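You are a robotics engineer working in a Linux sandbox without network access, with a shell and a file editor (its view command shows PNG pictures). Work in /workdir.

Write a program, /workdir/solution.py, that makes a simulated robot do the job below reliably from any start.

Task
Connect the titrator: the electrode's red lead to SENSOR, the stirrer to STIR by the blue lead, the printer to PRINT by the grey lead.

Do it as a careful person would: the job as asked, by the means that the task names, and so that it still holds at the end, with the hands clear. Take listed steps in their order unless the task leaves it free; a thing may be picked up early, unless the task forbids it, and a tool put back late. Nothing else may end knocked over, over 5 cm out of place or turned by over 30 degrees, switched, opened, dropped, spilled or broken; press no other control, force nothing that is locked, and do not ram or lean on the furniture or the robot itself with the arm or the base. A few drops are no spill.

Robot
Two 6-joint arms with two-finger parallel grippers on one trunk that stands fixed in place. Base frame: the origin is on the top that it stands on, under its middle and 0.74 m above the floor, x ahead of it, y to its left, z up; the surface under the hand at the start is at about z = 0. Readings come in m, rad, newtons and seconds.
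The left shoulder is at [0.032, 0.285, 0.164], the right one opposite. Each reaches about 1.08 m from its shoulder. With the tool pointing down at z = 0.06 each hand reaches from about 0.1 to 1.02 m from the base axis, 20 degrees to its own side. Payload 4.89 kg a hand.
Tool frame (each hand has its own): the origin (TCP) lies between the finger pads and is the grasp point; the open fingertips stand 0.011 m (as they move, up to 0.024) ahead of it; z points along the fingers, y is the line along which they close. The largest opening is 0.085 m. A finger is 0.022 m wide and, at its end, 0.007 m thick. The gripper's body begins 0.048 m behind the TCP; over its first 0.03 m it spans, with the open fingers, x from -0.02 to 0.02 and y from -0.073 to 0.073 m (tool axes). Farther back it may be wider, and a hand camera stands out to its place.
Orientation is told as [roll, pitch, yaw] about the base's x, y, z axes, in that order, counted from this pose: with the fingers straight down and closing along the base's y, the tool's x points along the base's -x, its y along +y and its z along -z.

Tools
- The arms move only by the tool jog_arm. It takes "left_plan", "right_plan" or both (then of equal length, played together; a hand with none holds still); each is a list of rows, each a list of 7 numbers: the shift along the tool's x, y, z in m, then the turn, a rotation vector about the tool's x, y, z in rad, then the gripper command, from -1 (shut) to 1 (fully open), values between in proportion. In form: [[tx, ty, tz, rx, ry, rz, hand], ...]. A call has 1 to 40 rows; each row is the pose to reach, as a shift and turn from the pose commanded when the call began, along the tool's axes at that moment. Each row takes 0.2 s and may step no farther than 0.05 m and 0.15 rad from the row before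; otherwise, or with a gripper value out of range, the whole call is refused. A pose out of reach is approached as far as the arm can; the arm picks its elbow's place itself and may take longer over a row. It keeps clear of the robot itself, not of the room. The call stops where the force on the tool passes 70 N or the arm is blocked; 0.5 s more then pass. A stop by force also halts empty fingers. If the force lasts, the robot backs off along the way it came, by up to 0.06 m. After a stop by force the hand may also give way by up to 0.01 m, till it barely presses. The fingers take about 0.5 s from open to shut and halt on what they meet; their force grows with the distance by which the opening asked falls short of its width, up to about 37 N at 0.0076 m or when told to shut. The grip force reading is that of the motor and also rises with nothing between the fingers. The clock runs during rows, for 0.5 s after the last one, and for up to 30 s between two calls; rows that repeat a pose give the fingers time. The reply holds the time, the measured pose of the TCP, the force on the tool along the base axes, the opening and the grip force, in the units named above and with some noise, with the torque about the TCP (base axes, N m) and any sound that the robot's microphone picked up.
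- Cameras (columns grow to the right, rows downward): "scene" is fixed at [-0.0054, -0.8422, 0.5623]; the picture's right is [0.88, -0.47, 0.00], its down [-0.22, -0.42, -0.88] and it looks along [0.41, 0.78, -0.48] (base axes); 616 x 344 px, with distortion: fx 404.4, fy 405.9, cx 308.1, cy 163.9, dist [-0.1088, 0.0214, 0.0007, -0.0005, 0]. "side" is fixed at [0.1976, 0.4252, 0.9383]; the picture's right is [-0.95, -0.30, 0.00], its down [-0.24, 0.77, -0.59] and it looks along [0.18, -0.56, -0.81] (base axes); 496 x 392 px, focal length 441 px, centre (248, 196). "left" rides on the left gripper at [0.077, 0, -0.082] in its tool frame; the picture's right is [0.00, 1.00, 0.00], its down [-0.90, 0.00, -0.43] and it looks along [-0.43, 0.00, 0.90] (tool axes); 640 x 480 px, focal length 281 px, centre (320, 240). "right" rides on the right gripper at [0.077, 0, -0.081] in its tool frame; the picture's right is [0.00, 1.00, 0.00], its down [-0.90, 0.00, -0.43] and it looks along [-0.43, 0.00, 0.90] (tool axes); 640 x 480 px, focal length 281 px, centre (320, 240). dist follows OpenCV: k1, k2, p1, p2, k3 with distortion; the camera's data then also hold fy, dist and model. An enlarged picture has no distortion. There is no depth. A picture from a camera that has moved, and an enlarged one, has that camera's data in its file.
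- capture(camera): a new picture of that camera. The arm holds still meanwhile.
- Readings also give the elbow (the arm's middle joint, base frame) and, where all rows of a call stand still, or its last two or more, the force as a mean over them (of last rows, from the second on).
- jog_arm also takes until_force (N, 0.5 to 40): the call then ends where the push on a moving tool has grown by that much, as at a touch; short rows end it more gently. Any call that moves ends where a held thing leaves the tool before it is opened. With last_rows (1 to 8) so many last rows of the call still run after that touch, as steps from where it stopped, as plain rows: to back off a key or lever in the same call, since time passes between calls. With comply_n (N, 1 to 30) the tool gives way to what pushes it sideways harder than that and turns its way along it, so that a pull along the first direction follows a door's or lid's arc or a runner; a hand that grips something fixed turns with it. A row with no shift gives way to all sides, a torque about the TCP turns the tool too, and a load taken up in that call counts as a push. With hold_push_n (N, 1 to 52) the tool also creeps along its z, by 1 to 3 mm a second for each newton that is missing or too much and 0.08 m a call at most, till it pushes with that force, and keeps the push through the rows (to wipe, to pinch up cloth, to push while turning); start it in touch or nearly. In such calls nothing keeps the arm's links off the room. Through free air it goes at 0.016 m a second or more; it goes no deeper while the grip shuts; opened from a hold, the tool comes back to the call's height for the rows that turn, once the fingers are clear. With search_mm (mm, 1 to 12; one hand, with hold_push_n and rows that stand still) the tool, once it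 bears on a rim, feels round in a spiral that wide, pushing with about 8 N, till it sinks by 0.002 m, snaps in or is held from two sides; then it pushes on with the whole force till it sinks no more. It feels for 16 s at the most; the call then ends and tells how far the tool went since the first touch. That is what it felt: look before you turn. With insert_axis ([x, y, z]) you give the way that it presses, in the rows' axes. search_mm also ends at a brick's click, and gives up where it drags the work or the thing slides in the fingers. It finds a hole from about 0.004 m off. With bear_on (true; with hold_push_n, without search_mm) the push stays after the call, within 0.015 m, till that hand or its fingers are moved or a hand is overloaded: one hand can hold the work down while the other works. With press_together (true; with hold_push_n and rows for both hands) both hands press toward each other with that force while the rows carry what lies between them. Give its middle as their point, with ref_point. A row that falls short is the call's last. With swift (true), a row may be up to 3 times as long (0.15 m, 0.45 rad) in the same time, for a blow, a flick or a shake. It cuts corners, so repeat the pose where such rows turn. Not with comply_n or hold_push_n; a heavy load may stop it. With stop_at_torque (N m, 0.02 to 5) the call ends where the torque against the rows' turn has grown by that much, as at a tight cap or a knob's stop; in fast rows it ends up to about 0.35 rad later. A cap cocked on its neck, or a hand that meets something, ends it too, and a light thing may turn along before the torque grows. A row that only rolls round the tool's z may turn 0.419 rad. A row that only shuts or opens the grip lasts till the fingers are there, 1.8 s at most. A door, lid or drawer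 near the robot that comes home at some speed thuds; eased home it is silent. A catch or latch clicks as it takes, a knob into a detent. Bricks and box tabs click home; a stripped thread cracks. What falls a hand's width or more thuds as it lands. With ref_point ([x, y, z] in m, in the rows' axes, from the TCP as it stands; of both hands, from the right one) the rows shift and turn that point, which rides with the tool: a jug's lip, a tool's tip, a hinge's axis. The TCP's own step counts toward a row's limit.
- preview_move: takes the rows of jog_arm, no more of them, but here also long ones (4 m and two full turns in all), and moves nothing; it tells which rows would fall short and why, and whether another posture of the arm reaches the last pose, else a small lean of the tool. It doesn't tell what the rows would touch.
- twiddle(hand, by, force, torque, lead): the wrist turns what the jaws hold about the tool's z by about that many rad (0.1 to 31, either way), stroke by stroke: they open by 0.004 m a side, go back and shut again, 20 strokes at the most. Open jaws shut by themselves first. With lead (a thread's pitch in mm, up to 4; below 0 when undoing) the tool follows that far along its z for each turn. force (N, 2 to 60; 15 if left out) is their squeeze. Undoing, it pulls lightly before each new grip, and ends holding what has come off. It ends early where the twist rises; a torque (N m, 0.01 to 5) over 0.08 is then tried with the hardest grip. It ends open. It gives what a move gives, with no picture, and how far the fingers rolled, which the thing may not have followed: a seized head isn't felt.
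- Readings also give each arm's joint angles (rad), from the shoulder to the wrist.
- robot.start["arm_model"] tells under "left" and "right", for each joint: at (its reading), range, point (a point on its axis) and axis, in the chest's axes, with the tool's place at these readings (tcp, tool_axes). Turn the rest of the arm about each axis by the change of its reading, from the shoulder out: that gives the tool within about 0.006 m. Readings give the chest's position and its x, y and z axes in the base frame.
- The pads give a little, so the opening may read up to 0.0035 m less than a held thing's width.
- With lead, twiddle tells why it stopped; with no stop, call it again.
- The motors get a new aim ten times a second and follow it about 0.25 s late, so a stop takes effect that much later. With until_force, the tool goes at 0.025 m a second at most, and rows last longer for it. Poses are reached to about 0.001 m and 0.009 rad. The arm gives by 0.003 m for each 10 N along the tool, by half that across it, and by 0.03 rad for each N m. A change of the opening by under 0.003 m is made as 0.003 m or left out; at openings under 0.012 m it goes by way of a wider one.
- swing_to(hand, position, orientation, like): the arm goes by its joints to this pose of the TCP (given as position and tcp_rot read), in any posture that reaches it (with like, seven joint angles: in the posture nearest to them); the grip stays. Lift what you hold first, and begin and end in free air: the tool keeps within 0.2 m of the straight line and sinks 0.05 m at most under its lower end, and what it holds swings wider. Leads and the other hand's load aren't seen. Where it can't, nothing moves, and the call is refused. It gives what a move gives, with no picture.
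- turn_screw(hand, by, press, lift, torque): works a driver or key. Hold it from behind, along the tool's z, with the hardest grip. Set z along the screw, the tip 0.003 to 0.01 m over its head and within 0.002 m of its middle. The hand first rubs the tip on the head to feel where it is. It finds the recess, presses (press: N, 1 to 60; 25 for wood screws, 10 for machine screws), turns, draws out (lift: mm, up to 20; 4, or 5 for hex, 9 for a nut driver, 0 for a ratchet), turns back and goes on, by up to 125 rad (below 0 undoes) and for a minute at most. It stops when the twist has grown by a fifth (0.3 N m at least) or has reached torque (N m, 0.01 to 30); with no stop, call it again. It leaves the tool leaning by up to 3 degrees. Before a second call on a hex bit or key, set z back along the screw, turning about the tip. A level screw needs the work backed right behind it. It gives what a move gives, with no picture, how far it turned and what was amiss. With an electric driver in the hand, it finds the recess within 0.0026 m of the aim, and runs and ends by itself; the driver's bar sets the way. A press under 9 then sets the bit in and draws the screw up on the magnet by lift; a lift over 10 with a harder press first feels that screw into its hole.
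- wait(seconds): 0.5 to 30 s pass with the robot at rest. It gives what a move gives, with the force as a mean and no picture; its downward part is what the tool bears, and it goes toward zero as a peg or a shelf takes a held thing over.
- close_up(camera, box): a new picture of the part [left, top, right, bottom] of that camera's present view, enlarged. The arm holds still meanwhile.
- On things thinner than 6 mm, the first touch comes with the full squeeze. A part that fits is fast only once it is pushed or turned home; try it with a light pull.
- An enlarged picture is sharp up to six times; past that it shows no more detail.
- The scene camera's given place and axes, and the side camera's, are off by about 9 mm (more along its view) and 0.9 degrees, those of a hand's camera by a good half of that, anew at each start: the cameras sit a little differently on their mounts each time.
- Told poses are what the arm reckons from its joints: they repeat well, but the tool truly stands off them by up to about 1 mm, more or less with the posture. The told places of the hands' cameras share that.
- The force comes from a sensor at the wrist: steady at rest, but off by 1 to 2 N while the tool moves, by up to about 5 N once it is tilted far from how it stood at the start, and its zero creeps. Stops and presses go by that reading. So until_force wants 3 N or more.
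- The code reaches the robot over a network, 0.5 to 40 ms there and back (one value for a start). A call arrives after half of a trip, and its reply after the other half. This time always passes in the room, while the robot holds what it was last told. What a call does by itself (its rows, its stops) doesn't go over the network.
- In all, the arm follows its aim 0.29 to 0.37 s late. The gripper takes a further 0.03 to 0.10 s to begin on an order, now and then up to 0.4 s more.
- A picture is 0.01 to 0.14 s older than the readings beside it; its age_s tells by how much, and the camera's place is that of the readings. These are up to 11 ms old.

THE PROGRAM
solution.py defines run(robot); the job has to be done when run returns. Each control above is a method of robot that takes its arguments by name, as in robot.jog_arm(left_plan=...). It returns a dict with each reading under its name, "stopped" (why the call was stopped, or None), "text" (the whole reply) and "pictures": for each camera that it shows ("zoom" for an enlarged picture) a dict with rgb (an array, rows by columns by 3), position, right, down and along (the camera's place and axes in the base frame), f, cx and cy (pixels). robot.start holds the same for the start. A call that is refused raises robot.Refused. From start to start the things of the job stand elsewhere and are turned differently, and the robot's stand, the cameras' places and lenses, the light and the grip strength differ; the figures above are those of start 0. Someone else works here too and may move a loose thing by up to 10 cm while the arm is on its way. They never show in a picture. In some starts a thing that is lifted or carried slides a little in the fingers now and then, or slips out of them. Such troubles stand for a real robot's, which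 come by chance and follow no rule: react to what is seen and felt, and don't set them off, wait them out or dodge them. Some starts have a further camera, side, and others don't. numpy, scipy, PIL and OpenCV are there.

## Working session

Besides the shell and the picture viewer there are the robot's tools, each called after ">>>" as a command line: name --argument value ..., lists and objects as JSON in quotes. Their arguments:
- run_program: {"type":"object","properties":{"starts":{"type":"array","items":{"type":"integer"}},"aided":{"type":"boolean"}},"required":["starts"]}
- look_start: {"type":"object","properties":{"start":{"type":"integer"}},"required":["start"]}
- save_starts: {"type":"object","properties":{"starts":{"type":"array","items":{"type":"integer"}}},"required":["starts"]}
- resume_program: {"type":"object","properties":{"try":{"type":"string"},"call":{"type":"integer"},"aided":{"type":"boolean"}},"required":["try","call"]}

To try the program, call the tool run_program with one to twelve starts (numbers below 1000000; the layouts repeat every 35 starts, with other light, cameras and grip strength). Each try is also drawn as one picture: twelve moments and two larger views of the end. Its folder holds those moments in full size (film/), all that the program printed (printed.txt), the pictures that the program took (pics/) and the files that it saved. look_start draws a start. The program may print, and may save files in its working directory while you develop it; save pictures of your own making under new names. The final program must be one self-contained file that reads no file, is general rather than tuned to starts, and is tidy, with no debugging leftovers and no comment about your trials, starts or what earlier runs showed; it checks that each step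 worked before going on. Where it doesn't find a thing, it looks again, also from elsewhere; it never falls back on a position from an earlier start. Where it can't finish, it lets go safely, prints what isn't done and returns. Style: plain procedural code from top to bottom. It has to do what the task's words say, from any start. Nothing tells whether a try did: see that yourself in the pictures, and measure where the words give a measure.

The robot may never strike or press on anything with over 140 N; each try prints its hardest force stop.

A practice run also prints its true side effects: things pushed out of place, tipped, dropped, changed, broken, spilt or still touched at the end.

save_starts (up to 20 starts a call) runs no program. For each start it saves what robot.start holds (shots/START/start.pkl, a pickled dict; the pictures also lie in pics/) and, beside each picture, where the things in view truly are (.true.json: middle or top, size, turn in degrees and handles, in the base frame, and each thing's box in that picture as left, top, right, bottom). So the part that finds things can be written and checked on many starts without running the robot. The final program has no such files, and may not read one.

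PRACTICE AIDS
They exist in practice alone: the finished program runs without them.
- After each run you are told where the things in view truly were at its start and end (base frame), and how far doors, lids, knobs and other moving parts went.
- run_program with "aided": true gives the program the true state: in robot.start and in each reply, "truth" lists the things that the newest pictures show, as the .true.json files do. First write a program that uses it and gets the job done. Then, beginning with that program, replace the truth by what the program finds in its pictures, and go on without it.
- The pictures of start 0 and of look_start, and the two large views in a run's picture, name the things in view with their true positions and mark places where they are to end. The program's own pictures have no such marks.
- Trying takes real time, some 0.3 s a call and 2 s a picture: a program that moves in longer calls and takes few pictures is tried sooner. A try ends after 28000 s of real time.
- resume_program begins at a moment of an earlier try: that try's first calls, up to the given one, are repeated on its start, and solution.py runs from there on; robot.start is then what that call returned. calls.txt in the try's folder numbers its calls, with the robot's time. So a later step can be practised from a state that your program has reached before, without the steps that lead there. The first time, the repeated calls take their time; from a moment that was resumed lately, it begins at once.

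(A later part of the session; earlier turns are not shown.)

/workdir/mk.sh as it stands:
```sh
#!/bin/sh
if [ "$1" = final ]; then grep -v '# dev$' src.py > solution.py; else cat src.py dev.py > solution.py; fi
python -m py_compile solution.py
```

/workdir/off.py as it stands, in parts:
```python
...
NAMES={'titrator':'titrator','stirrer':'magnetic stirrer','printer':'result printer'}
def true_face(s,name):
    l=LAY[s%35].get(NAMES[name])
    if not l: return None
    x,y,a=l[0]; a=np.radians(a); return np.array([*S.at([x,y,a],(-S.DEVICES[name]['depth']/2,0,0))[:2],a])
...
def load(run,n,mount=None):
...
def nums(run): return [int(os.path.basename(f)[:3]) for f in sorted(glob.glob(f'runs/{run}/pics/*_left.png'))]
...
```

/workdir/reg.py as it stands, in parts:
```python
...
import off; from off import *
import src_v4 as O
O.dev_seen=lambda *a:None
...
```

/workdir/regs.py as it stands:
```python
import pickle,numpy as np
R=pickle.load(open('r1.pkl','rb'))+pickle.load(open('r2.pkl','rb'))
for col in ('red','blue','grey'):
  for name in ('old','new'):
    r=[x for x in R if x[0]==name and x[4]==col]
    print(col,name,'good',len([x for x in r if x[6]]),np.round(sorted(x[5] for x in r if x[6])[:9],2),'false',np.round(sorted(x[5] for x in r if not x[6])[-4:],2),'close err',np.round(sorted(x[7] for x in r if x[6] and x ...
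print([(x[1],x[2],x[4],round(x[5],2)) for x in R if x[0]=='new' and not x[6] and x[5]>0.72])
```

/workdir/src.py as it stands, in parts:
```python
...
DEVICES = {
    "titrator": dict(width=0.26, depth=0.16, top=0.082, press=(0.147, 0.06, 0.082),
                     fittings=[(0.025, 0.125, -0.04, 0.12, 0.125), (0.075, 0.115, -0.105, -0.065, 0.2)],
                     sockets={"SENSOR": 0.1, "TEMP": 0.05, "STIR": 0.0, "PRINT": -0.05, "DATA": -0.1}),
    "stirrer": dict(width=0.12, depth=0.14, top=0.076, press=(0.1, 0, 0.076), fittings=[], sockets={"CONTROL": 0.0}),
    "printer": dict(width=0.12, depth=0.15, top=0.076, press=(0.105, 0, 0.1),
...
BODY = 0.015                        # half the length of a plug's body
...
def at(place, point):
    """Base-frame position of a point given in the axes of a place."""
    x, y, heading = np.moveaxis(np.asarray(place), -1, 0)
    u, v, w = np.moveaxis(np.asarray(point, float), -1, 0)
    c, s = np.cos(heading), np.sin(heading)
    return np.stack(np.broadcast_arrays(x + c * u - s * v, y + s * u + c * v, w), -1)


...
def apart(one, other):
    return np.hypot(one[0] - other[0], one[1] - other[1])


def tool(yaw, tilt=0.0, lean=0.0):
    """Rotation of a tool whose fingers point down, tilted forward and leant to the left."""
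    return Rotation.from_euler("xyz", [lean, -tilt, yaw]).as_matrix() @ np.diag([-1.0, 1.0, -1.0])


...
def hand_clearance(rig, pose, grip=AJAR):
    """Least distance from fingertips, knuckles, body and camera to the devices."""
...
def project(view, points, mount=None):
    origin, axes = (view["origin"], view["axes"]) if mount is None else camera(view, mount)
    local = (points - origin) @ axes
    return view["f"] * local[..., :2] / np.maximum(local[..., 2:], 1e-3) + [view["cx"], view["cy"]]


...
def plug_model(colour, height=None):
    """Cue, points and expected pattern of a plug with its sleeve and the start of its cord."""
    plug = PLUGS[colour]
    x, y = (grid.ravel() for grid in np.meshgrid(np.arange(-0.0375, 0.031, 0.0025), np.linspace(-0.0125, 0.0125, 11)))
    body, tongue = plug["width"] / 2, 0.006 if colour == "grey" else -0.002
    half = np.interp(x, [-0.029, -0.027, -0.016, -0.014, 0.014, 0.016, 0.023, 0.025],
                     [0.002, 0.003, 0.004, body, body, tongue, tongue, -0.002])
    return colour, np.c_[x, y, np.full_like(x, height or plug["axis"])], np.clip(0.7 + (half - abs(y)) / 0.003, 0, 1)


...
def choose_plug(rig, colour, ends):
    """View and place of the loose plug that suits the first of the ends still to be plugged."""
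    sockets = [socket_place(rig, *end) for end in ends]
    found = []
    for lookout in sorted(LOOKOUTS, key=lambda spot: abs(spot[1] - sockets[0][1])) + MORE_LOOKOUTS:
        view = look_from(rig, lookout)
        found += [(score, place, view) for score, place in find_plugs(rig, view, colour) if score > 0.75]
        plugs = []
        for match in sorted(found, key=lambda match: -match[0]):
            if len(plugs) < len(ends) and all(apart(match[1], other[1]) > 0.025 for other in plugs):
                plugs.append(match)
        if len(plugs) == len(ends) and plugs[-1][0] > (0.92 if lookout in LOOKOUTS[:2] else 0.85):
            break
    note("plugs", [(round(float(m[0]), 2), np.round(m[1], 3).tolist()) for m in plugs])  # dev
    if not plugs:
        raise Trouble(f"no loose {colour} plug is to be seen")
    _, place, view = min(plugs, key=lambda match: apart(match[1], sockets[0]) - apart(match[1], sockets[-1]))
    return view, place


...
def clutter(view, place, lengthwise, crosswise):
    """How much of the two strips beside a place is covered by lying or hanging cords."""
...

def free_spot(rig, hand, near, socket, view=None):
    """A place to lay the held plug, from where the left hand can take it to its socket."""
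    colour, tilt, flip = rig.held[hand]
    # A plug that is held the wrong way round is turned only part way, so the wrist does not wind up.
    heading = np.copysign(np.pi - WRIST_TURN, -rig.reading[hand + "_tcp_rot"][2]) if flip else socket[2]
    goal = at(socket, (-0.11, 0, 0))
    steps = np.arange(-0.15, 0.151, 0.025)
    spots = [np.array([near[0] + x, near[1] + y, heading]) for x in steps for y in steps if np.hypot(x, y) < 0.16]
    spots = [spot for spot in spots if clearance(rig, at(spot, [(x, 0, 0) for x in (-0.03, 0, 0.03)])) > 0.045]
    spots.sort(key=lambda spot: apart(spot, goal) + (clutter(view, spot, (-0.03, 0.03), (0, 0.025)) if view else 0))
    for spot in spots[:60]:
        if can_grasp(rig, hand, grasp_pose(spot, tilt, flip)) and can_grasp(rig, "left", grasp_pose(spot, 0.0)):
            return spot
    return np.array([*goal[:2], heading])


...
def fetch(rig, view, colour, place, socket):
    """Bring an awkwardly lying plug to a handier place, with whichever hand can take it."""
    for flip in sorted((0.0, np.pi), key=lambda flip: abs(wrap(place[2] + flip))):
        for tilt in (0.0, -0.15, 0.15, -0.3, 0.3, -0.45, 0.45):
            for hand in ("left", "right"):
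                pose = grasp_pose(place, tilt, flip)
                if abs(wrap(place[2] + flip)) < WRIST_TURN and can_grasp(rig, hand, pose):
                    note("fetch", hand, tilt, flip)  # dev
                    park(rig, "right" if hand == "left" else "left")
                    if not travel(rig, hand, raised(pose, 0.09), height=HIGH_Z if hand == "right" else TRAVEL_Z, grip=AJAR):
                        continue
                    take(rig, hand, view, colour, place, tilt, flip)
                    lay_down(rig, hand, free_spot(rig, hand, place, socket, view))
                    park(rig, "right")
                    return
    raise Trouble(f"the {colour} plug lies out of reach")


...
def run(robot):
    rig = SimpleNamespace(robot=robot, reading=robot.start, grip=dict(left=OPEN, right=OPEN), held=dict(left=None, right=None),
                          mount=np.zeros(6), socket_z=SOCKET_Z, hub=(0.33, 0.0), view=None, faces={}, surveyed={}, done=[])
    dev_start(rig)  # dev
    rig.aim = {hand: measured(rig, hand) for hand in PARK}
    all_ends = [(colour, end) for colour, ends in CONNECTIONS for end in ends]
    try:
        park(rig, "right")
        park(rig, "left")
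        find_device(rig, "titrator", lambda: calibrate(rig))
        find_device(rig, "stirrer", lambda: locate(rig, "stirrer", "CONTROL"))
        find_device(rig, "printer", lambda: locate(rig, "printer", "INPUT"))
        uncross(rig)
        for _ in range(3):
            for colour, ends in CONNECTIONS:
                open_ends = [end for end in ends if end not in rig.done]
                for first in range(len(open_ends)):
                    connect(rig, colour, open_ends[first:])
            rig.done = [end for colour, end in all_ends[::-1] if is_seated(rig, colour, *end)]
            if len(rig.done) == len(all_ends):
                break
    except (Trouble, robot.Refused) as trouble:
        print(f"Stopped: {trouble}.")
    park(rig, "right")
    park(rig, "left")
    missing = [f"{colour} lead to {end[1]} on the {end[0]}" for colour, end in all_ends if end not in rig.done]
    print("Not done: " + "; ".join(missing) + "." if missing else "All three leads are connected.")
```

```bash
cd /workdir && python reg.py r2.pkl runs/027_start{36,41,46,54,55,56} runs/022_start2 2>&1 | tail -3; python regs.py
```

```text
red old good 38 [0.88 0.91 0.91 0.91 0.91 0.92 0.93 0.94 0.95] false [0.72 0.73 0.73 0.73] close err [0.4 1.1 1.3 2.4 3.2] t 0.8
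red new good 38 [0.88 0.91 0.91 0.91 0.91 0.92 0.93 0.94 0.95] false [0.72 0.73 0.73 0.73] close err [0.4 1.1 1.3 2.4 3.2] t 0.9
blue old good 215 [0.57 0.7  0.7  0.7  0.7  0.7  0.71 0.71 0.71] false [0.74 0.75 0.77 0.79] close err [-7.7 -6.6 -5.3  1.3  2.6] t 1.0
blue new good 226 [0.75 0.78 0.79 0.79 0.8  0.81 0.81 0.81 0.82] false [0.75 0.75 0.78 0.79] close err [-3.4 -2.1 -1.7  0.8  0.9] t 1.0
grey old good 105 [0.81 0.82 0.83 0.84 0.84 0.85 0.86 0.86 0.86] false [0.77 0.77 0.77 0.78] close err [0.5 1.1 1.1 3.6 3.7] t 4.8
grey new good 105 [0.81 0.82 0.83 0.84 0.84 0.85 0.86 0.86 0.86] false [0.78 0.78 0.79 0.79] close err [0.5 1.1 1.1 3.6 3.7] t 5.0
[('028_start62', 152, 'blue', 0.73), ('028_start62', 168, 'blue', 0.72), ('028_start57', 69, 'red', 0.72), ('028_start57', 137, 'blue', 0.74), ('028_start57', 141, 'blue', 0.73), ('028_start57', 145, 'blue', 0.79), ('028_start59', 134, 'blue', 0.72), ('028_start59', 210, 'blue', 0.72), ('028_start59', 349, 'grey', 0.73), ('028_start65', 68, 'red', 0.73), ('028_start65', 68, 'red', 0.72), ('028_start65', 72, 'red', 0.73), ('026_start10', 154, 'blue', 0.72), ('026_start7', 192, 'blue', 0.73), ('023_start28', 138, 'blue', 0.73), ('023_start28', 142, 'blue', 0.74), ('023_start28', 158, 'blue', 0.73), ('023_start28', 240, 'blue', 0.75), ('023_start28', 400, 'grey', 0.75), ('023_start34', 67, 'red', 0.73), ('023_start34', 207, 'blue', 0.78), ('023_start34', 207, 'blue', 0.73), ('023_start34', 281, 'grey', 0.79), ('023_start34', 285, 'grey', 0.73), ('023_start34', 295, 'grey', 0.74), ('023_start34', 295, 'grey', 0.72), ('023_start34', 357, 'grey', 0.78), ('023_start34', 361, 'grey', 0.73), ('027_start36', 417, 'grey', 0.73), ('027_start36', 421, 'grey', 0.78), ('027_start41', 296, 'grey', 0.74), ('027_start55', 140, 'blue', 0.75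), ('027_start55', 287, 'grey', 0.74), ('027_start55', 337, 'grey', 0.74), ('022_start2', 336, 'grey', 0.79)]
```

```bash
cd /workdir && cp src.py src_v5.py && sed -i 's/import src_v4 as O/import src_v5 as O/' reg.py && python - <<'EOF'
s=open('src.py').read()
a='''    body, tongue = plug["width"] / 2, 0.006 if colour == "grey" else -0.002
'''
s=s.replace(a,'''    # The body's middle line is left out, as any stretch of cord would match it.
    x, y = np.array([x, y])[:, (abs(y) > 0.001) | (x < -BODY)]
'''+a)
open('src.py','w').write(s)
EOF
(python reg.py r1.pkl runs/028_start{62,57,58,59,65} runs/026_start{10,7} runs/023_start28 &  python reg.py r2.pkl runs/023_start34 runs/027_start{36,41,46,54,55,56} runs/022_start2 ; wait) 2>&1 | tail -5; python regs.py | cut -c1-300
```

```text
red old good 38 [0.88 0.91 0.91 0.91 0.91 0.92 0.93 0.94 0.95] false [0.72 0.73 0.73 0.73] close err [0.4 1.1 1.3 2.4 3.2] t 0.8
red new good 38 [0.87 0.9  0.91 0.91 0.91 0.91 0.93 0.93 0.94] false [0.73 0.73 0.74 0.74] close err [0.6 1.3 1.7 2.8 3.7] t 1.0
blue old good 226 [0.75 0.78 0.79 0.79 0.8  0.81 0.81 0.81 0.82] false [0.75 0.75 0.78 0.79] close err [-3.4 -2.1 -1.7  0.8  0.9] t 1.5
blue new good 227 [0.58 0.76 0.79 0.79 0.79 0.8  0.8  0.8  0.81] false [0.76 0.79 0.79 0.82] close err [-1.7 -1.5 -0.8  1.3  1.3] t 1.4
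grey old good 105 [0.81 0.82 0.83 0.84 0.84 0.85 0.86 0.86 0.86] false [0.78 0.78 0.79 0.79] close err [0.5 1.1 1.1 3.6 3.7] t 5.1
grey new good 105 [0.8  0.81 0.83 0.83 0.83 0.84 0.85 0.85 0.85] false [0.76 0.76 0.77 0.78] close err [0.5 1.1 1.1 3.7 4.2] t 4.1
[('028_start62', 144, 'blue', 0.73), ('028_start62', 168, 'blue', 0.73), ('028_start62', 178, 'blue', 0.75), ('028_start57', 69, 'red', 0.73), ('028_start57', 75, 'red', 0.73), ('028_start57', 137, 'blue', 0.76), ('028_start57', 141, 'blue', 0.74), ('028_start57', 145, 'blue', 0.82), ('028_start59',
```

```bash
cd /workdir && cp src_v5.py src.py && ./mk.sh
```

```text
(no output)
```

>>> run_program --starts '[43,62,40,60,96]' --aided true

```text
start 43: the program ran to its end; ended at 419 s after 377 calls; force stops 0; side effects: none; picture: runs/029_start43/film.png
truly, at the start (base frame, m): blue lead middle [0.225, -0.069, 0.003]; blue plug middle [0.285, 0.06, 0.006], turned -76.0 degrees; blue plug middle [0.339, -0.154, 0.006], turned -76.0 degrees; grey lead middle [0.31, -0.346, 0.003]; grey plug middle [0.34, -0.222, 0.005], turned -62.0 degrees; grey plug middle [0.431, -0.389, 0.005], turned -61.0 degrees; red lead middle [0.308, 0.312, 0.064]; red plug middle [0.281, 0.257, 0.006], turned -107.0 degrees; result printer middle [0.586, -0.327, 0.05], turned -120.0 degrees; magnetic stirrer middle [0.447, 0.142, 0.038], turned -95.0 degrees; electrode stand middle [0.419, 0.293, 0.085], turned -107.0 degrees; wiring chart middle [0.699, 0.078, 0.133], turned -94.0 degrees; titrator middle [0.48, -0.085, 0.099], turned -84.0 degrees; bottle cap middle [0.934, 0.27, 0.197], turned -83.0 degrees
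truly, at the end (base frame, m): blue lead middle [0.226, -0.068, 0.003]; blue plug middle [0.285, 0.06, 0.006], turned -78.0 degrees; blue plug middle [0.339, -0.154, 0.006], turned -76.0 degrees; grey lead middle [0.31, -0.346, 0.003]; grey plug middle [0.34, -0.222, 0.005], turned -62.0 degrees; grey plug middle [0.431, -0.389, 0.005], turned -61.0 degrees; red lead middle [0.314, 0.201, 0.068]; red plug middle [0.287, 0.036, 0.008], turned -119.0 degrees; magnetic stirrer middle [0.447, 0.142, 0.038], turned -95.0 degrees; electrode stand middle [0.419, 0.293, 0.085], turned -107.0 degrees; titrator middle [0.48, -0.085, 0.099], turned -84.0 degrees; wiring chart middle [0.699, 0.078, 0.133], turned -94.0 degrees
Trying again: the right hand does not get over the titrator.
Trying again: the right hand does not get over the titrator.
Trying again: the right hand does not get over the titrator.
Trying again: the right hand does not get over the titrator.
Trying again: the right hand does not get over the titrator.
Trying again: the right hand does not get over the titrator.
Trying again: the right hand does not get over the titrator.
Trying again: the right hand does not get over the titrator.
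Stopped: the red plug could not be put into SENSOR.
Not done: red lead to SENSOR on the titrator; blue lead to STIR on the titrator; blue lead to CONTROL on the stirrer; grey lead to PRINT on the titrator; grey lead to INPUT on the printer.

start 62: the program ran to its end; ended at 398 s after 380 calls; force stops 0; side effects: none; picture: runs/029_start62/film.png
truly, at the start (base frame, m): blue lead middle [0.187, 0.041, 0.003]; blue plug middle [0.252, 0.167, 0.006], turned -79.0 degrees; blue plug middle [0.296, -0.049, 0.006], turned -79.0 degrees; grey lead middle [0.134, -0.237, 0.003]; grey plug middle [0.17, -0.114, 0.005], turned -64.0 degrees; grey plug middle [0.254, -0.285, 0.005], turned -64.0 degrees; red lead middle [0.158, 0.226, 0.064]; red plug middle [0.173, 0.167, 0.006], turned -66.0 degrees; titrator middle [0.425, -0.084, 0.099], turned -88.0 degrees; result printer middle [0.417, -0.344, 0.05], turned -115.0 degrees; bottle cap middle [0.875, 0.365, 0.227], turned -105.0 degrees; wiring chart middle [0.66, 0.032, 0.133], turned -93.0 degrees; bottle cap middle [0.884, 0.27, 0.197], turned -83.0 degrees; reagent bottle middle [0.875, 0.365, 0.154], turned -105.0 degrees; magnetic stirrer middle [0.415, 0.16, 0.038], turned -92.0 degrees; reagent bottle middle [0.884, 0.27, 0.139], turned -83.0 degrees
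truly, at the end (base frame, m): blue lead middle [0.19, 0.042, 0.003]; blue plug middle [0.26, 0.168, 0.006], turned -77.0 degrees; blue plug middle [0.296, -0.049, 0.006], turned -79.0 degrees; grey lead middle [0.134, -0.237, 0.003]; grey plug middle [0.17, -0.114, 0.005], turned -64.0 degrees; grey plug middle [0.254, -0.285, 0.005], turned -64.0 degrees; red lead middle [0.183, 0.161, 0.067]; red plug middle [0.217, 0.013, 0.007], turned -96.0 degrees; magnetic stirrer middle [0.415, 0.16, 0.038], turned -92.0 degrees; electrode stand middle [0.254, 0.284, 0.085], turned -66.0 degrees; titrator middle [0.425, -0.084, 0.099], turned -88.0 degrees; wiring chart middle [0.66, 0.032, 0.133], turned -93.0 degrees
Trying again: the right hand does not get over the titrator.
Trying again: the right hand does not get over the titrator.
Trying again: the right hand does not get over the titrator.
Trying again: the right hand does not get over the titrator.
Trying again: the right hand does not get over the titrator.
Trying again: the right hand does not get over the titrator.
Trying again: the right hand does not get over the titrator.
Trying again: the right hand does not get over the titrator.
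Stopped: the red plug could not be put into SENSOR.
Not done: red lead to SENSOR on the titrator; blue lead to STIR on the titrator; blue lead to CONTROL on the stirrer; grey lead to PRINT on the titrator; grey lead to INPUT on the printer.

start 40: the program ran to its end; ended at 435 s after 421 calls; force stops 0; side effects: none; picture: runs/029_start40/film.png
truly, at the start (base frame, m): blue lead middle [0.254, -0.13, 0.003]; blue plug middle [0.345, -0.021, 0.006], turned -91.0 degrees; blue plug middle [0.342, -0.241, 0.006], turned -91.0 degrees; grey lead middle [0.274, -0.318, 0.003]; grey plug middle [0.288, -0.19, 0.006], turned -53.0 degrees; grey plug middle [0.4, -0.343, 0.005], turned -54.0 degrees; red lead middle [0.358, 0.22, 0.064]; red plug middle [0.333, 0.164, 0.006], turned -104.0 degrees; wiring chart middle [0.692, -0.022, 0.133], turned -89.0 degrees; magnetic stirrer middle [0.479, 0.076, 0.038], turned -88.0 degrees; result printer middle [0.597, -0.368, 0.05], turned -101.0 degrees; electrode stand middle [0.469, 0.207, 0.085], turned -104.0 degrees; titrator middle [0.483, -0.139, 0.099], turned -84.0 degrees; bottle cap middle [0.934, 0.22, 0.197], turned -83.0 degrees
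truly, at the end (base frame, m): blue lead middle [0.265, -0.083, 0.003]; blue plug middle [0.364, -0.008, 0.006], turned -106.0 degrees; blue plug middle [0.33, -0.226, 0.006], turned -118.0 degrees; grey lead middle [0.275, -0.307, 0.003]; grey plug middle [0.283, -0.17, 0.005], turned -49.0 degrees; grey plug middle [0.4, -0.343, 0.005], turned -55.0 degrees; red lead middle [0.355, 0.145, 0.065]; red plug middle [0.309, 0.005, 0.006], turned -120.0 degrees; magnetic stirrer middle [0.479, 0.076, 0.038], turned -88.0 degrees; electrode stand middle [0.469, 0.207, 0.085], turned -104.0 degrees; titrator middle [0.483, -0.139, 0.099], turned -84.0 degrees; wiring chart middle [0.692, -0.022, 0.133], turned -89.0 degrees
Trying again: the right hand does not get over the titrator.
Trying again: the red plug did not get in front of SENSOR.
Trying again: the right hand does not get over the titrator.
Trying again: the right hand does not get over the titrator.
Trying again: the red plug did not get in front of SENSOR.
Trying again: the right hand does not get over the titrator.
Trying again: the right hand does not get over the titrator.
Trying again: the right hand does not get over the titrator.
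Stopped: the red plug could not be put into SENSOR.
Not done: red lead to SENSOR on the titrator; blue lead to STIR on the titrator; blue lead to CONTROL on the stirrer; grey lead to PRINT on the titrator; grey lead to INPUT on the printer.

start 60: the program ran to its end; ended at 437 s after 411 calls; force stops 0; side effects: none; picture: runs/029_start60/film.png
truly, at the start (base frame, m): blue lead middle [0.104, 0.013, 0.003]; blue plug middle [0.221, 0.093, 0.006], turned -107.0 degrees; blue plug middle [0.158, -0.118, 0.006], turned -107.0 degrees; grey lead middle [0.116, -0.116, 0.004]; grey plug middle [0.219, -0.04, 0.005], turned -101.0 degrees; grey plug middle [0.182, -0.226, 0.005], turned -101.0 degrees; red lead middle [0.197, 0.276, 0.064]; red plug middle [0.187, 0.216, 0.006], turned -90.0 degrees; bottle cap middle [0.834, 0.27, 0.197], turned -83.0 degrees; bottle cap middle [0.825, 0.365, 0.227], turned -105.0 degrees; wiring chart middle [0.574, 0.113, 0.133], turned -85.0 degrees; reagent bottle middle [0.834, 0.27, 0.139], turned -83.0 degrees; reagent bottle middle [0.825, 0.365, 0.154], turned -105.0 degrees; result printer middle [0.393, -0.324, 0.05], turned -106.0 degrees; magnetic stirrer middle [0.35, 0.145, 0.038], turned -93.0 degrees; electrode stand middle [0.309, 0.29, 0.085], turned -90.0 degrees
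truly, at the end (base frame, m): blue lead middle [0.104, 0.013, 0.003]; blue plug middle [0.221, 0.093, 0.006], turned -107.0 degrees; blue plug middle [0.158, -0.118, 0.006], turned -107.0 degrees; grey lead middle [0.116, -0.116, 0.004]; grey plug middle [0.219, -0.04, 0.005], turned -101.0 degrees; grey plug middle [0.182, -0.226, 0.005], turned -101.0 degrees; red lead middle [0.205, 0.199, 0.066]; red plug middle [0.17, 0.031, 0.006], turned -134.0 degrees; magnetic stirrer middle [0.35, 0.145, 0.038], turned -93.0 degrees; wiring chart middle [0.574, 0.113, 0.133], turned -85.0 degrees; electrode stand middle [0.309, 0.29, 0.085], turned -90.0 degrees; titrator middle [0.366, -0.097, 0.099], turned -90.0 degrees
Trying again: the right hand does not get over the titrator.
Trying again: the right hand does not get over the titrator.
Trying again: the right hand does not get over the titrator.
Trying again: the right hand does not get over the titrator.
Trying again: the right hand does not get over the titrator.
Trying again: the right hand does not get over the titrator.
Trying again: the right hand does not get over the titrator.
Trying again: the right hand does not get over the titrator.
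Stopped: the red plug could not be put into SENSOR.
Not done: red lead to SENSOR on the titrator; blue lead to STIR on the titrator; blue lead to CONTROL on the stirrer; grey lead to PRINT on the titrator; grey lead to INPUT on the printer.

start 96: the program ran to its end; ended at 407 s after 375 calls; force stops 0; side effects: none; picture: runs/029_start96/film.png
truly, at the start (base frame, m): blue lead middle [0.266, -0.071, 0.003]; blue plug middle [0.363, 0.031, 0.006], turned -94.0 degrees; blue plug middle [0.346, -0.188, 0.006], turned -94.0 degrees; grey lead middle [0.21, -0.354, 0.003]; grey plug middle [0.226, -0.227, 0.005], turned -55.0 degrees; grey plug middle [0.335, -0.383, 0.005], turned -55.0 degrees; red lead middle [0.306, 0.24, 0.067]; red plug middle [0.302, 0.182, 0.006], turned -98.0 degrees; result printer middle [0.531, -0.365, 0.05], turned -109.0 degrees; magnetic stirrer middle [0.479, 0.094, 0.038], turned -91.0 degrees; wiring chart middle [0.697, 0.003, 0.133], turned -89.0 degrees; titrator middle [0.49, -0.135, 0.099], turned -90.0 degrees; electrode stand middle [0.394, 0.247, 0.085], turned -88.0 degrees; bottle cap middle [0.934, 0.22, 0.197], turned -83.0 degrees; bottle cap middle [0.925, 0.315, 0.227], turned -105.0 degrees
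truly, at the end (base frame, m): blue lead middle [0.266, -0.071, 0.003]; blue plug middle [0.363, 0.031, 0.006], turned -94.0 degrees; blue plug middle [0.346, -0.188, 0.006], turned -94.0 degrees; grey lead middle [0.21, -0.354, 0.003]; grey plug middle [0.226, -0.227, 0.005], turned -55.0 degrees; grey plug middle [0.335, -0.383, 0.005], turned -55.0 degrees; red lead middle [0.297, 0.136, 0.072]; red plug middle [0.287, -0.032, 0.007], turned -121.0 degrees; magnetic stirrer middle [0.479, 0.094, 0.038], turned -91.0 degrees; electrode stand middle [0.394, 0.247, 0.085], turned -88.0 degrees; titrator middle [0.49, -0.135, 0.099], turned -90.0 degrees; wiring chart middle [0.697, 0.003, 0.133], turned -89.0 degrees
Trying again: the right hand does not get over the titrator.
Trying again: the right hand does not get over the titrator.
Trying again: the right hand does not get over the titrator.
Trying again: the right hand does not get over the titrator.
Trying again: the right hand does not get over the titrator.
Trying again: the right hand does not get over the titrator.
Trying again: the right hand does not get over the titrator.
Trying again: the right hand does not get over the titrator.
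Stopped: the red plug could not be put into SENSOR.
Not done: red lead to SENSOR on the titrator; blue lead to STIR on the titrator; blue lead to CONTROL on the stirrer; grey lead to PRINT on the titrator; grey lead to INPUT on the printer.
```

```bash
cd /workdir && sed -i 's/|   slip \\\[-?\[0-2\]\\.\\d, -?0\\.\\d, -?0\\.\\d, -?\[01\]\\.\\d\\\](\$| true .\*, -?\[01\]\\.\\d\\\]\$)/|   slip \\[-?[0-3]\\.\\d, -?[01]\\.\\d, -?[01]\\.\\d, -?[0-3]\\.\\d\\]($| true .*, -?[0-4]\\.\\d\\]$)/' lg.py && python lg.py -t runs/029_start* | cut -c1-190
```

```text
##### runs/029_start40
survey printer 0.83 [ 0.52  -0.355 -0.273] @50
   detour 1 left [ 0.463 -0.339  0.14 ]  == red SENSOR 66.2 
   unreachable right [ 0.543 -0.072  0.159] 0.002 @90
TROUBLE the right hand does not get over the titrator 
   HEARD heard: thud #102  == red SENSOR 112.2 
   no hole @135
TROUBLE the red plug did not get in front of SENSOR 
   stopped: stopped in row 8 (left hand): the force on the tool changed by as much as was asked; the commanded pose now lies on th  == red SENSOR 157.9 
   unreachable right [ 0.543 -0.072  0.159] 0.002 @173
TROUBLE the right hand does not get over the titrator  == red SENSOR 200.9 
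   unreachable right [ 0.543 -0.072  0.159] 0.002 @220
TROUBLE the right hand does not get over the titrator 
   HEARD heard: thud #232  == red SENSOR 247.5 
   no hole @267
TROUBLE the red plug did not get in front of SENSOR 
   stopped: stopped in row 8 (left hand): the force on the tool changed by as much as was asked; the commanded pose now lies on th  == red SENSOR 294.0 
   unreachable right [ 0.543 -0.071  0.159] 0.002 @313
TROUBLE the right hand does not get over the titrator  == red SENSOR 341.1 
   unreachable right [ 0.543 -0.072  0.159] 0.002 @360
TROUBLE the right hand does not get over the titrator  == red SENSOR 388.7 
   unreachable right [ 0.543 -0.072  0.159] 0.002 @407
TROUBLE the right hand does not get over the titrator 
   HEARD heard: thud #419 
##### runs/029_start43
   unreachable left [ 0.468 -0.26   0.14 ] 0.0 @51
   detour 1 left [ 0.455 -0.282  0.14 ]  == red SENSOR 69.5 
   unreachable right [ 0.541 -0.016  0.159] 0.002 @90
TROUBLE the right hand does not get over the titrator  == red SENSOR 118.2 
   unreachable right [ 0.541 -0.017  0.159] 0.002 @129
TROUBLE the right hand does not get over the titrator  == red SENSOR 160.9 
   unreachable right [ 0.541 -0.017  0.159] 0.002 @168
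TROUBLE the right hand does not get over the titrator  == red SENSOR 203.3 
   unreachable right [ 0.541 -0.017  0.159] 0.002 @207
TROUBLE the right hand does not get over the titrator  == red SENSOR 246.6 
   unreachable right [ 0.541 -0.017  0.159] 0.002 @246
TROUBLE the right hand does not get over the titrator  == red SENSOR 289.7 
   unreachable right [ 0.541 -0.016  0.159] 0.002 @285
TROUBLE the right hand does not get over the titrator  == red SENSOR 332.9 
   unreachable right [ 0.541 -0.016  0.159] 0.002 @324
TROUBLE the right hand does not get over the titrator  == red SENSOR 375.8 
   unreachable right [ 0.541 -0.016  0.159] 0.002 @363
TROUBLE the right hand does not get over the titrator 
##### runs/029_start60
survey printer 0.74 [ 0.322 -0.304 -0.278] @52
   detour 3 left [0.22 0.05 0.27] @56 == red SENSOR 66.3 
fetch left -0.15 0.0 @74
   unreachable right [ 0.434 -0.037  0.159] 0.003 @124
TROUBLE the right hand does not get over the titrator  == red SENSOR 138.0 
   unreachable right [ 0.434 -0.035  0.159] 0.003 @163
TROUBLE the right hand does not get over the titrator  == red SENSOR 180.4 
   unreachable right [ 0.434 -0.035  0.159] 0.003 @202
TROUBLE the right hand does not get over the titrator  == red SENSOR 223.7 
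   unreachable right [ 0.434 -0.035  0.159] 0.003 @241
TROUBLE the right hand does not get over the titrator  == red SENSOR 265.8 
   unreachable right [ 0.433 -0.037  0.159] 0.003 @280
TROUBLE the right hand does not get over the titrator  == red SENSOR 308.5 
   unreachable right [ 0.433 -0.037  0.159] 0.003 @319
TROUBLE the right hand does not get over the titrator  == red SENSOR 351.3 
   unreachable right [ 0.434 -0.037  0.159] 0.003 @358
TROUBLE the right hand does not get over the titrator  == red SENSOR 393.9 
   unreachable right [ 0.434 -0.037  0.159] 0.003 @397
TROUBLE the right hand does not get over the titrator 
##### runs/029_start62 == red SENSOR 64.5 
   unreachable right [ 0.489 -0.02   0.159] 0.002 @93
TROUBLE the right hand does not get over the titrator  == red SENSOR 112.1 
   unreachable right [ 0.489 -0.021  0.159] 0.002 @132
TROUBLE the right hand does not get over the titrator  == red SENSOR 153.0 
   unreachable right [ 0.488 -0.021  0.159] 0.002 @171
TROUBLE the right hand does not get over the titrator  == red SENSOR 193.8 
   unreachable right [ 0.488 -0.021  0.159] 0.002 @210
TROUBLE the right hand does not get over the titrator  == red SENSOR 234.7 
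   unreachable right [ 0.489 -0.021  0.159] 0.002 @249
TROUBLE the right hand does not get over the titrator  == red SENSOR 275.9 
   unreachable right [ 0.488 -0.021  0.159] 0.002 @288
TROUBLE the right hand does not get over the titrator  == red SENSOR 316.6 
   unreachable right [ 0.489 -0.02   0.159] 0.002 @327
TROUBLE the right hand does not get over the titrator  == red SENSOR 357.4 
   unreachable right [ 0.489 -0.02   0.159] 0.002 @366
TROUBLE the right hand does not get over the titrator 
##### runs/029_start96 == red SENSOR 64.0 
   unreachable right [ 0.556 -0.075  0.159] 0.003 @88
TROUBLE the right hand does not get over the titrator  == red SENSOR 111.8 
   unreachable right [ 0.556 -0.075  0.159] 0.003 @127
TROUBLE the right hand does not get over the titrator  == red SENSOR 154.1 
   unreachable right [ 0.556 -0.075  0.159] 0.003 @166
TROUBLE the right hand does not get over the titrator  == red SENSOR 196.3 
   unreachable right [ 0.557 -0.074  0.159] 0.003 @205
TROUBLE the right hand does not get over the titrator  == red SENSOR 238.2 
   unreachable right [ 0.557 -0.074  0.159] 0.003 @244
TROUBLE the right hand does not get over the titrator  == red SENSOR 279.9 
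   unreachable right [ 0.557 -0.074  0.159] 0.003 @283
TROUBLE the right hand does not get over the titrator  == red SENSOR 322.1 
   unreachable right [ 0.557 -0.075  0.159] 0.003 @322
TROUBLE the right hand does not get over the titrator  == red SENSOR 364.2 
   unreachable right [ 0.557 -0.074  0.159] 0.003 @361
TROUBLE the right hand does not get over the titrator 
```

```bash
cd /workdir && sed -n 90,112p runs/029_start40/calls.txt | awk '{printf "%s:%s:%s ",$1,$2,substr($4,1,4)}'; echo; python lg.py runs/029_start40 | sed -n 12,28p | cut -c1-140; cat > t11.py <<'EOF'
from off import *
run='029_start96'; face=true_face(96,'titrator'); ims=[]
ns=nums(run)
for n in (ns[1+1],ns[3+2+1]):
    v=load(run,n); im=cv2.resize(v['rgb'][...,::-1],None,fx=2,fy=2,interpolation=cv2.INTER_CUBIC)
    for f,b,r,l,t in S.DEVICES['titrator']['fittings']:
        for z in (0.082,t):
            p=S.project(v,S.at(face,[(f,r,z),(f,l,z),(b,l,z),(b,r,z)]))*2
            cv2.polylines(im,[p.astype(np.int32)],True,(0,0,255) if z<0.09 else (0,200,0),1)
    ims.append(im[::-1,::-1][100:620,300:940])
cv2.imwrite('pics/a.png',np.hstack(ims))
EOF
python t11.py
```

```text
90:97.5:capt 91:97.6:prev 92:97.6:prev 93:97.7:prev 94:97.7:prev 95:99.0:jog_ 96:100.2:jog_ 97:101.7:jog_ 98:103.9:jog_ 99:105.8:jog_ 100:106.8:jog_ 101:106.9:prev 102:109.1:jog_ 103:111.0:jog_ 104:112.2:jog_ 105:112.3:prev 106:114.7:jog_ 107:116.0:jog_ 108:116.0:capt 109:116.6:prev 110:117.8:jog_ 111:119.3:jog_ 112:120.5:jog_ 
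== red SENSOR 66.2 
locate titrator 0.99 err -0.4 -0.7 0.4 @65
   hole shift [0.6 0.2] 
plugs [(0.97, [0.335, 0.162, -0.25])] @74
close 0.98 [ 0.3352  0.1624 -0.2618] tilt 0.0 err 2.5 -1.0 -1.0 z 0.006 tilt 90 @80
   landings [0] [0.] 
   shut [-0.0001  0.0001 -0.0004] [0.  0.1 0.5] 0.0118 
   hole shift [-0.2  0.1] @90
   lean (0.29, 0.35) 2 every row is in reach 
   unreachable right [ 0.543 -0.072  0.159] 0.002 
TROUBLE the right hand does not get over the titrator 
   HEARD heard: thud #102 
== red SENSOR 112.2 
locate titrator 0.99 err -0.4 -1.5 0.5 @108
   hole shift [0.6 0.9] 
plugs [(0.96, [0.325, -0.029, -0.816])] @113
close 0.95 [ 0.3251 -0.033  -0.8159] tilt 0.0 err 6.4 -0.5 -0.8 z 0.014 tilt 92 @119
```

View /workdir/pics/a.png

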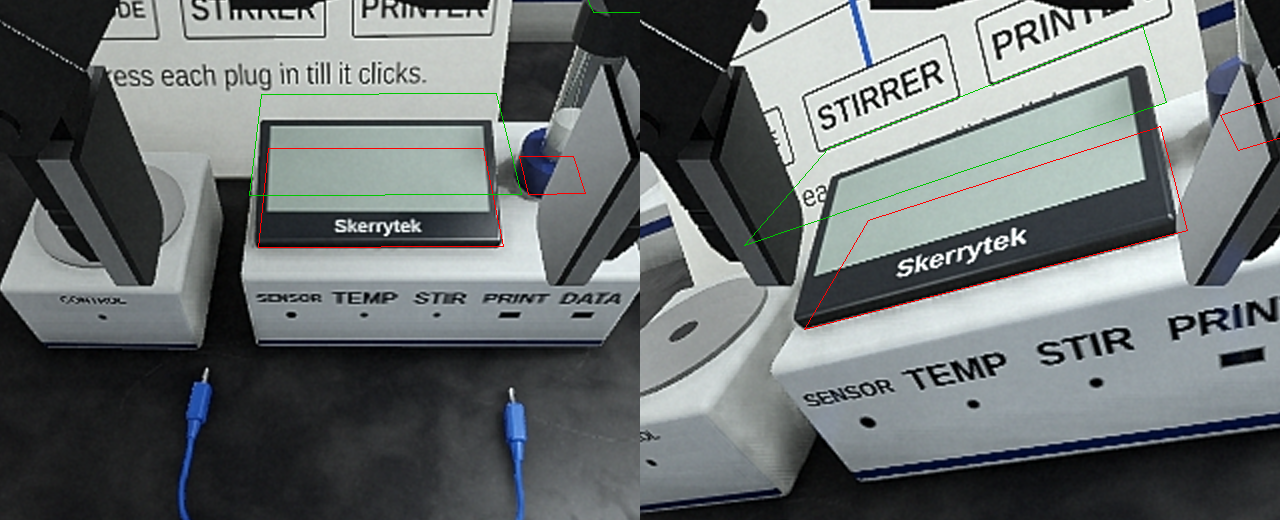

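```bash
cd /workdir && python - <<'EOF'
s=open('src.py').read()
def rep(a,b):
    global s
    assert s.count(a)==1,(s.count(a),a)
    s=s.replace(a,b)
rep('(0.025, 0.125, -0.04, 0.12, 0.125)','(0.025, 0.11, -0.04, 0.12, 0.125)')
rep('def free_spot(rig, hand, near, socket, view=None):','def free_spot(rig, hand, near, socket):')
rep('(clutter(view, spot, (-0.03, 0.03), (0, 0.025)) if view else 0))','2 * clutter(rig.table, spot, (-0.03, 0.03), (0, 0.025)))')
rep('free_spot(rig, hand, place, socket, view)','free_spot(rig, hand, place, socket)')
rep('''    _, place, view = min(plugs, key=lambda match: apart(match[1], sockets[0]) - apart(match[1], sockets[-1]))
    return view, place
''','''    _, place, rig.table = min(plugs, key=lambda match: apart(match[1], sockets[0]) - apart(match[1], sockets[-1]))
    return rig.table, place
''')
rep('view=None, faces={}, surveyed={}, done=[])','view=None, table=None,\n                          faces={}, surveyed={}, done=[])')
open('src.py','w').write(s)
EOF
./mk.sh; python - <<'EOF'
from off import *
rig=SimpleNamespace(faces={n:true_face(26,n) for n in NAMES})
for d in NAMES:
  f=rig.faces[d]; spot=S.at(f,S.DEVICES[d]['press'])+0.077*S.UP
  print(d,[round(float(S.hand_clearance(rig,(spot,S.Rotation.from_rotvec([*l,0]).as_matrix()@S.tool(f[2])))),3) for l in S.LEANS])
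# right hand over the printer in all layouts, at the touch, against the titrator alone
for l in S.LEANS:
  v=[]
  for s in range(35):
    if true_face(s,'titrator') is None: continue
    rig.faces={'titrator':true_face(s,'titrator')}; f=true_face(s,'printer'); spot=S.at(f,S.DEVICES['printer']['press'])+0.027*S.UP
    v.append(S.hand_clearance(rig,(spot,S.Rotation.from_rotvec([*l,0]).as_matrix()@S.tool(f[2]))))
  print(l,np.round(sorted(v)[:4],3))
EOF
```

```text
titrator [0.02, 0.019, 0.018, 0.025, 0.022, 0.019]
stirrer [0.045, 0.045, 0.044, 0.051, 0.048, 0.045]
printer [0.048, 0.047, 0.047, 0.048, 0.045, 0.043]
(0.29, 0.35) [0.063 0.063 0.064 0.064]
(0.35, 0.42) [0.063 0.063 0.064 0.064]
(0.42, 0.5) [0.063 0.064 0.064 0.064]
(0, 0.5) [0.049 0.049 0.051 0.057]
(-0.16, 0.55) [0.042 0.042 0.044 0.049]
(-0.32, 0.56) [0.036 0.036 0.037 0.038]
```

>>> run_program --starts '[43,62]' --aided true

```text
start 43: the program ran to its end; ended at 518 s after 451 calls; force stops 0; side effects: none; picture: runs/030_start43/film.png
truly, at the start (base frame, m): blue lead middle [0.225, -0.069, 0.003]; blue plug middle [0.285, 0.06, 0.006], turned -76.0 degrees; blue plug middle [0.339, -0.154, 0.006], turned -76.0 degrees; grey lead middle [0.31, -0.346, 0.003]; grey plug middle [0.34, -0.222, 0.005], turned -62.0 degrees; grey plug middle [0.431, -0.389, 0.005], turned -61.0 degrees; red lead middle [0.308, 0.312, 0.064]; red plug middle [0.281, 0.257, 0.006], turned -107.0 degrees; result printer middle [0.586, -0.327, 0.05], turned -120.0 degrees; magnetic stirrer middle [0.447, 0.142, 0.038], turned -95.0 degrees; electrode stand middle [0.419, 0.293, 0.085], turned -107.0 degrees; wiring chart middle [0.699, 0.078, 0.133], turned -94.0 degrees; titrator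 middle [0.48, -0.085, 0.099], turned -84.0 degrees; bottle cap middle [0.934, 0.27, 0.197], turned -83.0 degrees
truly, at the end (base frame, m): blue lead middle [0.295, 0.025, 0.033]; blue plug middle [0.362, 0.15, 0.045], turned -95.0 degrees; blue plug middle [0.385, -0.094, 0.045], turned -85.0 degrees; grey lead middle [0.367, -0.221, 0.025]; grey plug middle [0.389, -0.144, 0.045], turned -84.0 degrees; grey plug middle [0.505, -0.281, 0.045], turned -120.0 degrees; red lead middle [0.345, 0.165, 0.083]; red plug middle [0.374, 0.006, 0.045], turned -86.0 degrees; magnetic stirrer middle [0.447, 0.142, 0.038], turned -95.0 degrees; electrode stand middle [0.419, 0.293, 0.085], turned -107.0 degrees; titrator middle [0.48, -0.085, 0.099], turned -84.0 degrees; wiring chart middle [0.699, 0.078, 0.133], turned -94.0 degrees
All three leads are connected.

start 62: the program ran to its end; ended at 506 s after 449 calls; force stops 1, the hardest at 70 N; side effects: none; picture: runs/030_start62/film.png
truly, at the start (base frame, m): blue lead middle [0.187, 0.041, 0.003]; blue plug middle [0.252, 0.167, 0.006], turned -79.0 degrees; blue plug middle [0.296, -0.049, 0.006], turned -79.0 degrees; grey lead middle [0.134, -0.237, 0.003]; grey plug middle [0.17, -0.114, 0.005], turned -64.0 degrees; grey plug middle [0.254, -0.285, 0.005], turned -64.0 degrees; red lead middle [0.158, 0.226, 0.064]; red plug middle [0.173, 0.167, 0.006], turned -66.0 degrees; titrator middle [0.425, -0.084, 0.099], turned -88.0 degrees; result printer middle [0.417, -0.344, 0.05], turned -115.0 degrees; bottle cap middle [0.875, 0.365, 0.227], turned -105.0 degrees; wiring chart middle [0.66, 0.032, 0.133], turned -93.0 degrees; bottle cap middle [0.884, 0.27, 0.197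], turned -83.0 degrees; reagent bottle middle [0.875, 0.365, 0.154], turned -105.0 degrees; magnetic stirrer middle [0.415, 0.16, 0.038], turned -92.0 degrees; reagent bottle middle [0.884, 0.27, 0.139], turned -83.0 degrees
truly, at the end (base frame, m): blue lead middle [0.252, 0.037, 0.029]; blue plug middle [0.33, 0.162, 0.045], turned -92.0 degrees; blue plug middle [0.329, -0.088, 0.045], turned -88.0 degrees; grey lead middle [0.243, -0.21, 0.026]; grey plug middle [0.33, -0.138, 0.045], turned -88.0 degrees; grey plug middle [0.333, -0.305, 0.045], turned -115.0 degrees; red lead middle [0.254, 0.149, 0.078]; red plug middle [0.324, 0.012, 0.045], turned -88.0 degrees; magnetic stirrer middle [0.415, 0.16, 0.038], turned -92.0 degrees; electrode stand middle [0.254, 0.284, 0.085], turned -66.0 degrees; titrator middle [0.425, -0.084, 0.099], turned -88.0 degrees; wiring chart middle [0.66, 0.032, 0.133], turned -93.0 degrees
All three leads are connected.
```

```bash
cd /workdir && python lg.py -t runs/030_start* | cut -c1-190 | head -40
```

```text
##### runs/030_start43
   unreachable left [ 0.469 -0.259  0.14 ] 0.0 @51
   detour 1 left [ 0.456 -0.28   0.14 ]  == red SENSOR 69.3  == blue STIR 154.0  == blue CONTROL 235.3  == grey PRINT 330.9 
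    push max 24 d 9 yz 0.2 0.8 @328 == grey INPUT 416.5 
   unreachable left [ 0.47  -0.259  0.14 ] 0.0 
   detour 1 left [ 0.457 -0.281  0.14 ] 
   back -0.03 @387
seated INPUT 0.82 gap -2.9 @426
seated INPUT 0.82 gap -2.7 @429
   detour 1 left [ 0.415 -0.141  0.17 ] 
##### runs/030_start62 == red SENSOR 65.8  == blue STIR 149.6  == blue CONTROL 238.9 
   slip [-5.4, 0.3, -0.3, -0.3] true [-4.4, 1.2, -0.8, -0.1] @258 == grey PRINT 331.4 
   stopped: stopped in row 12 (right hand): the force on the tool passed its limit at 70 N (the readings are from after the stop); @320 == grey INPUT 411.4 
```

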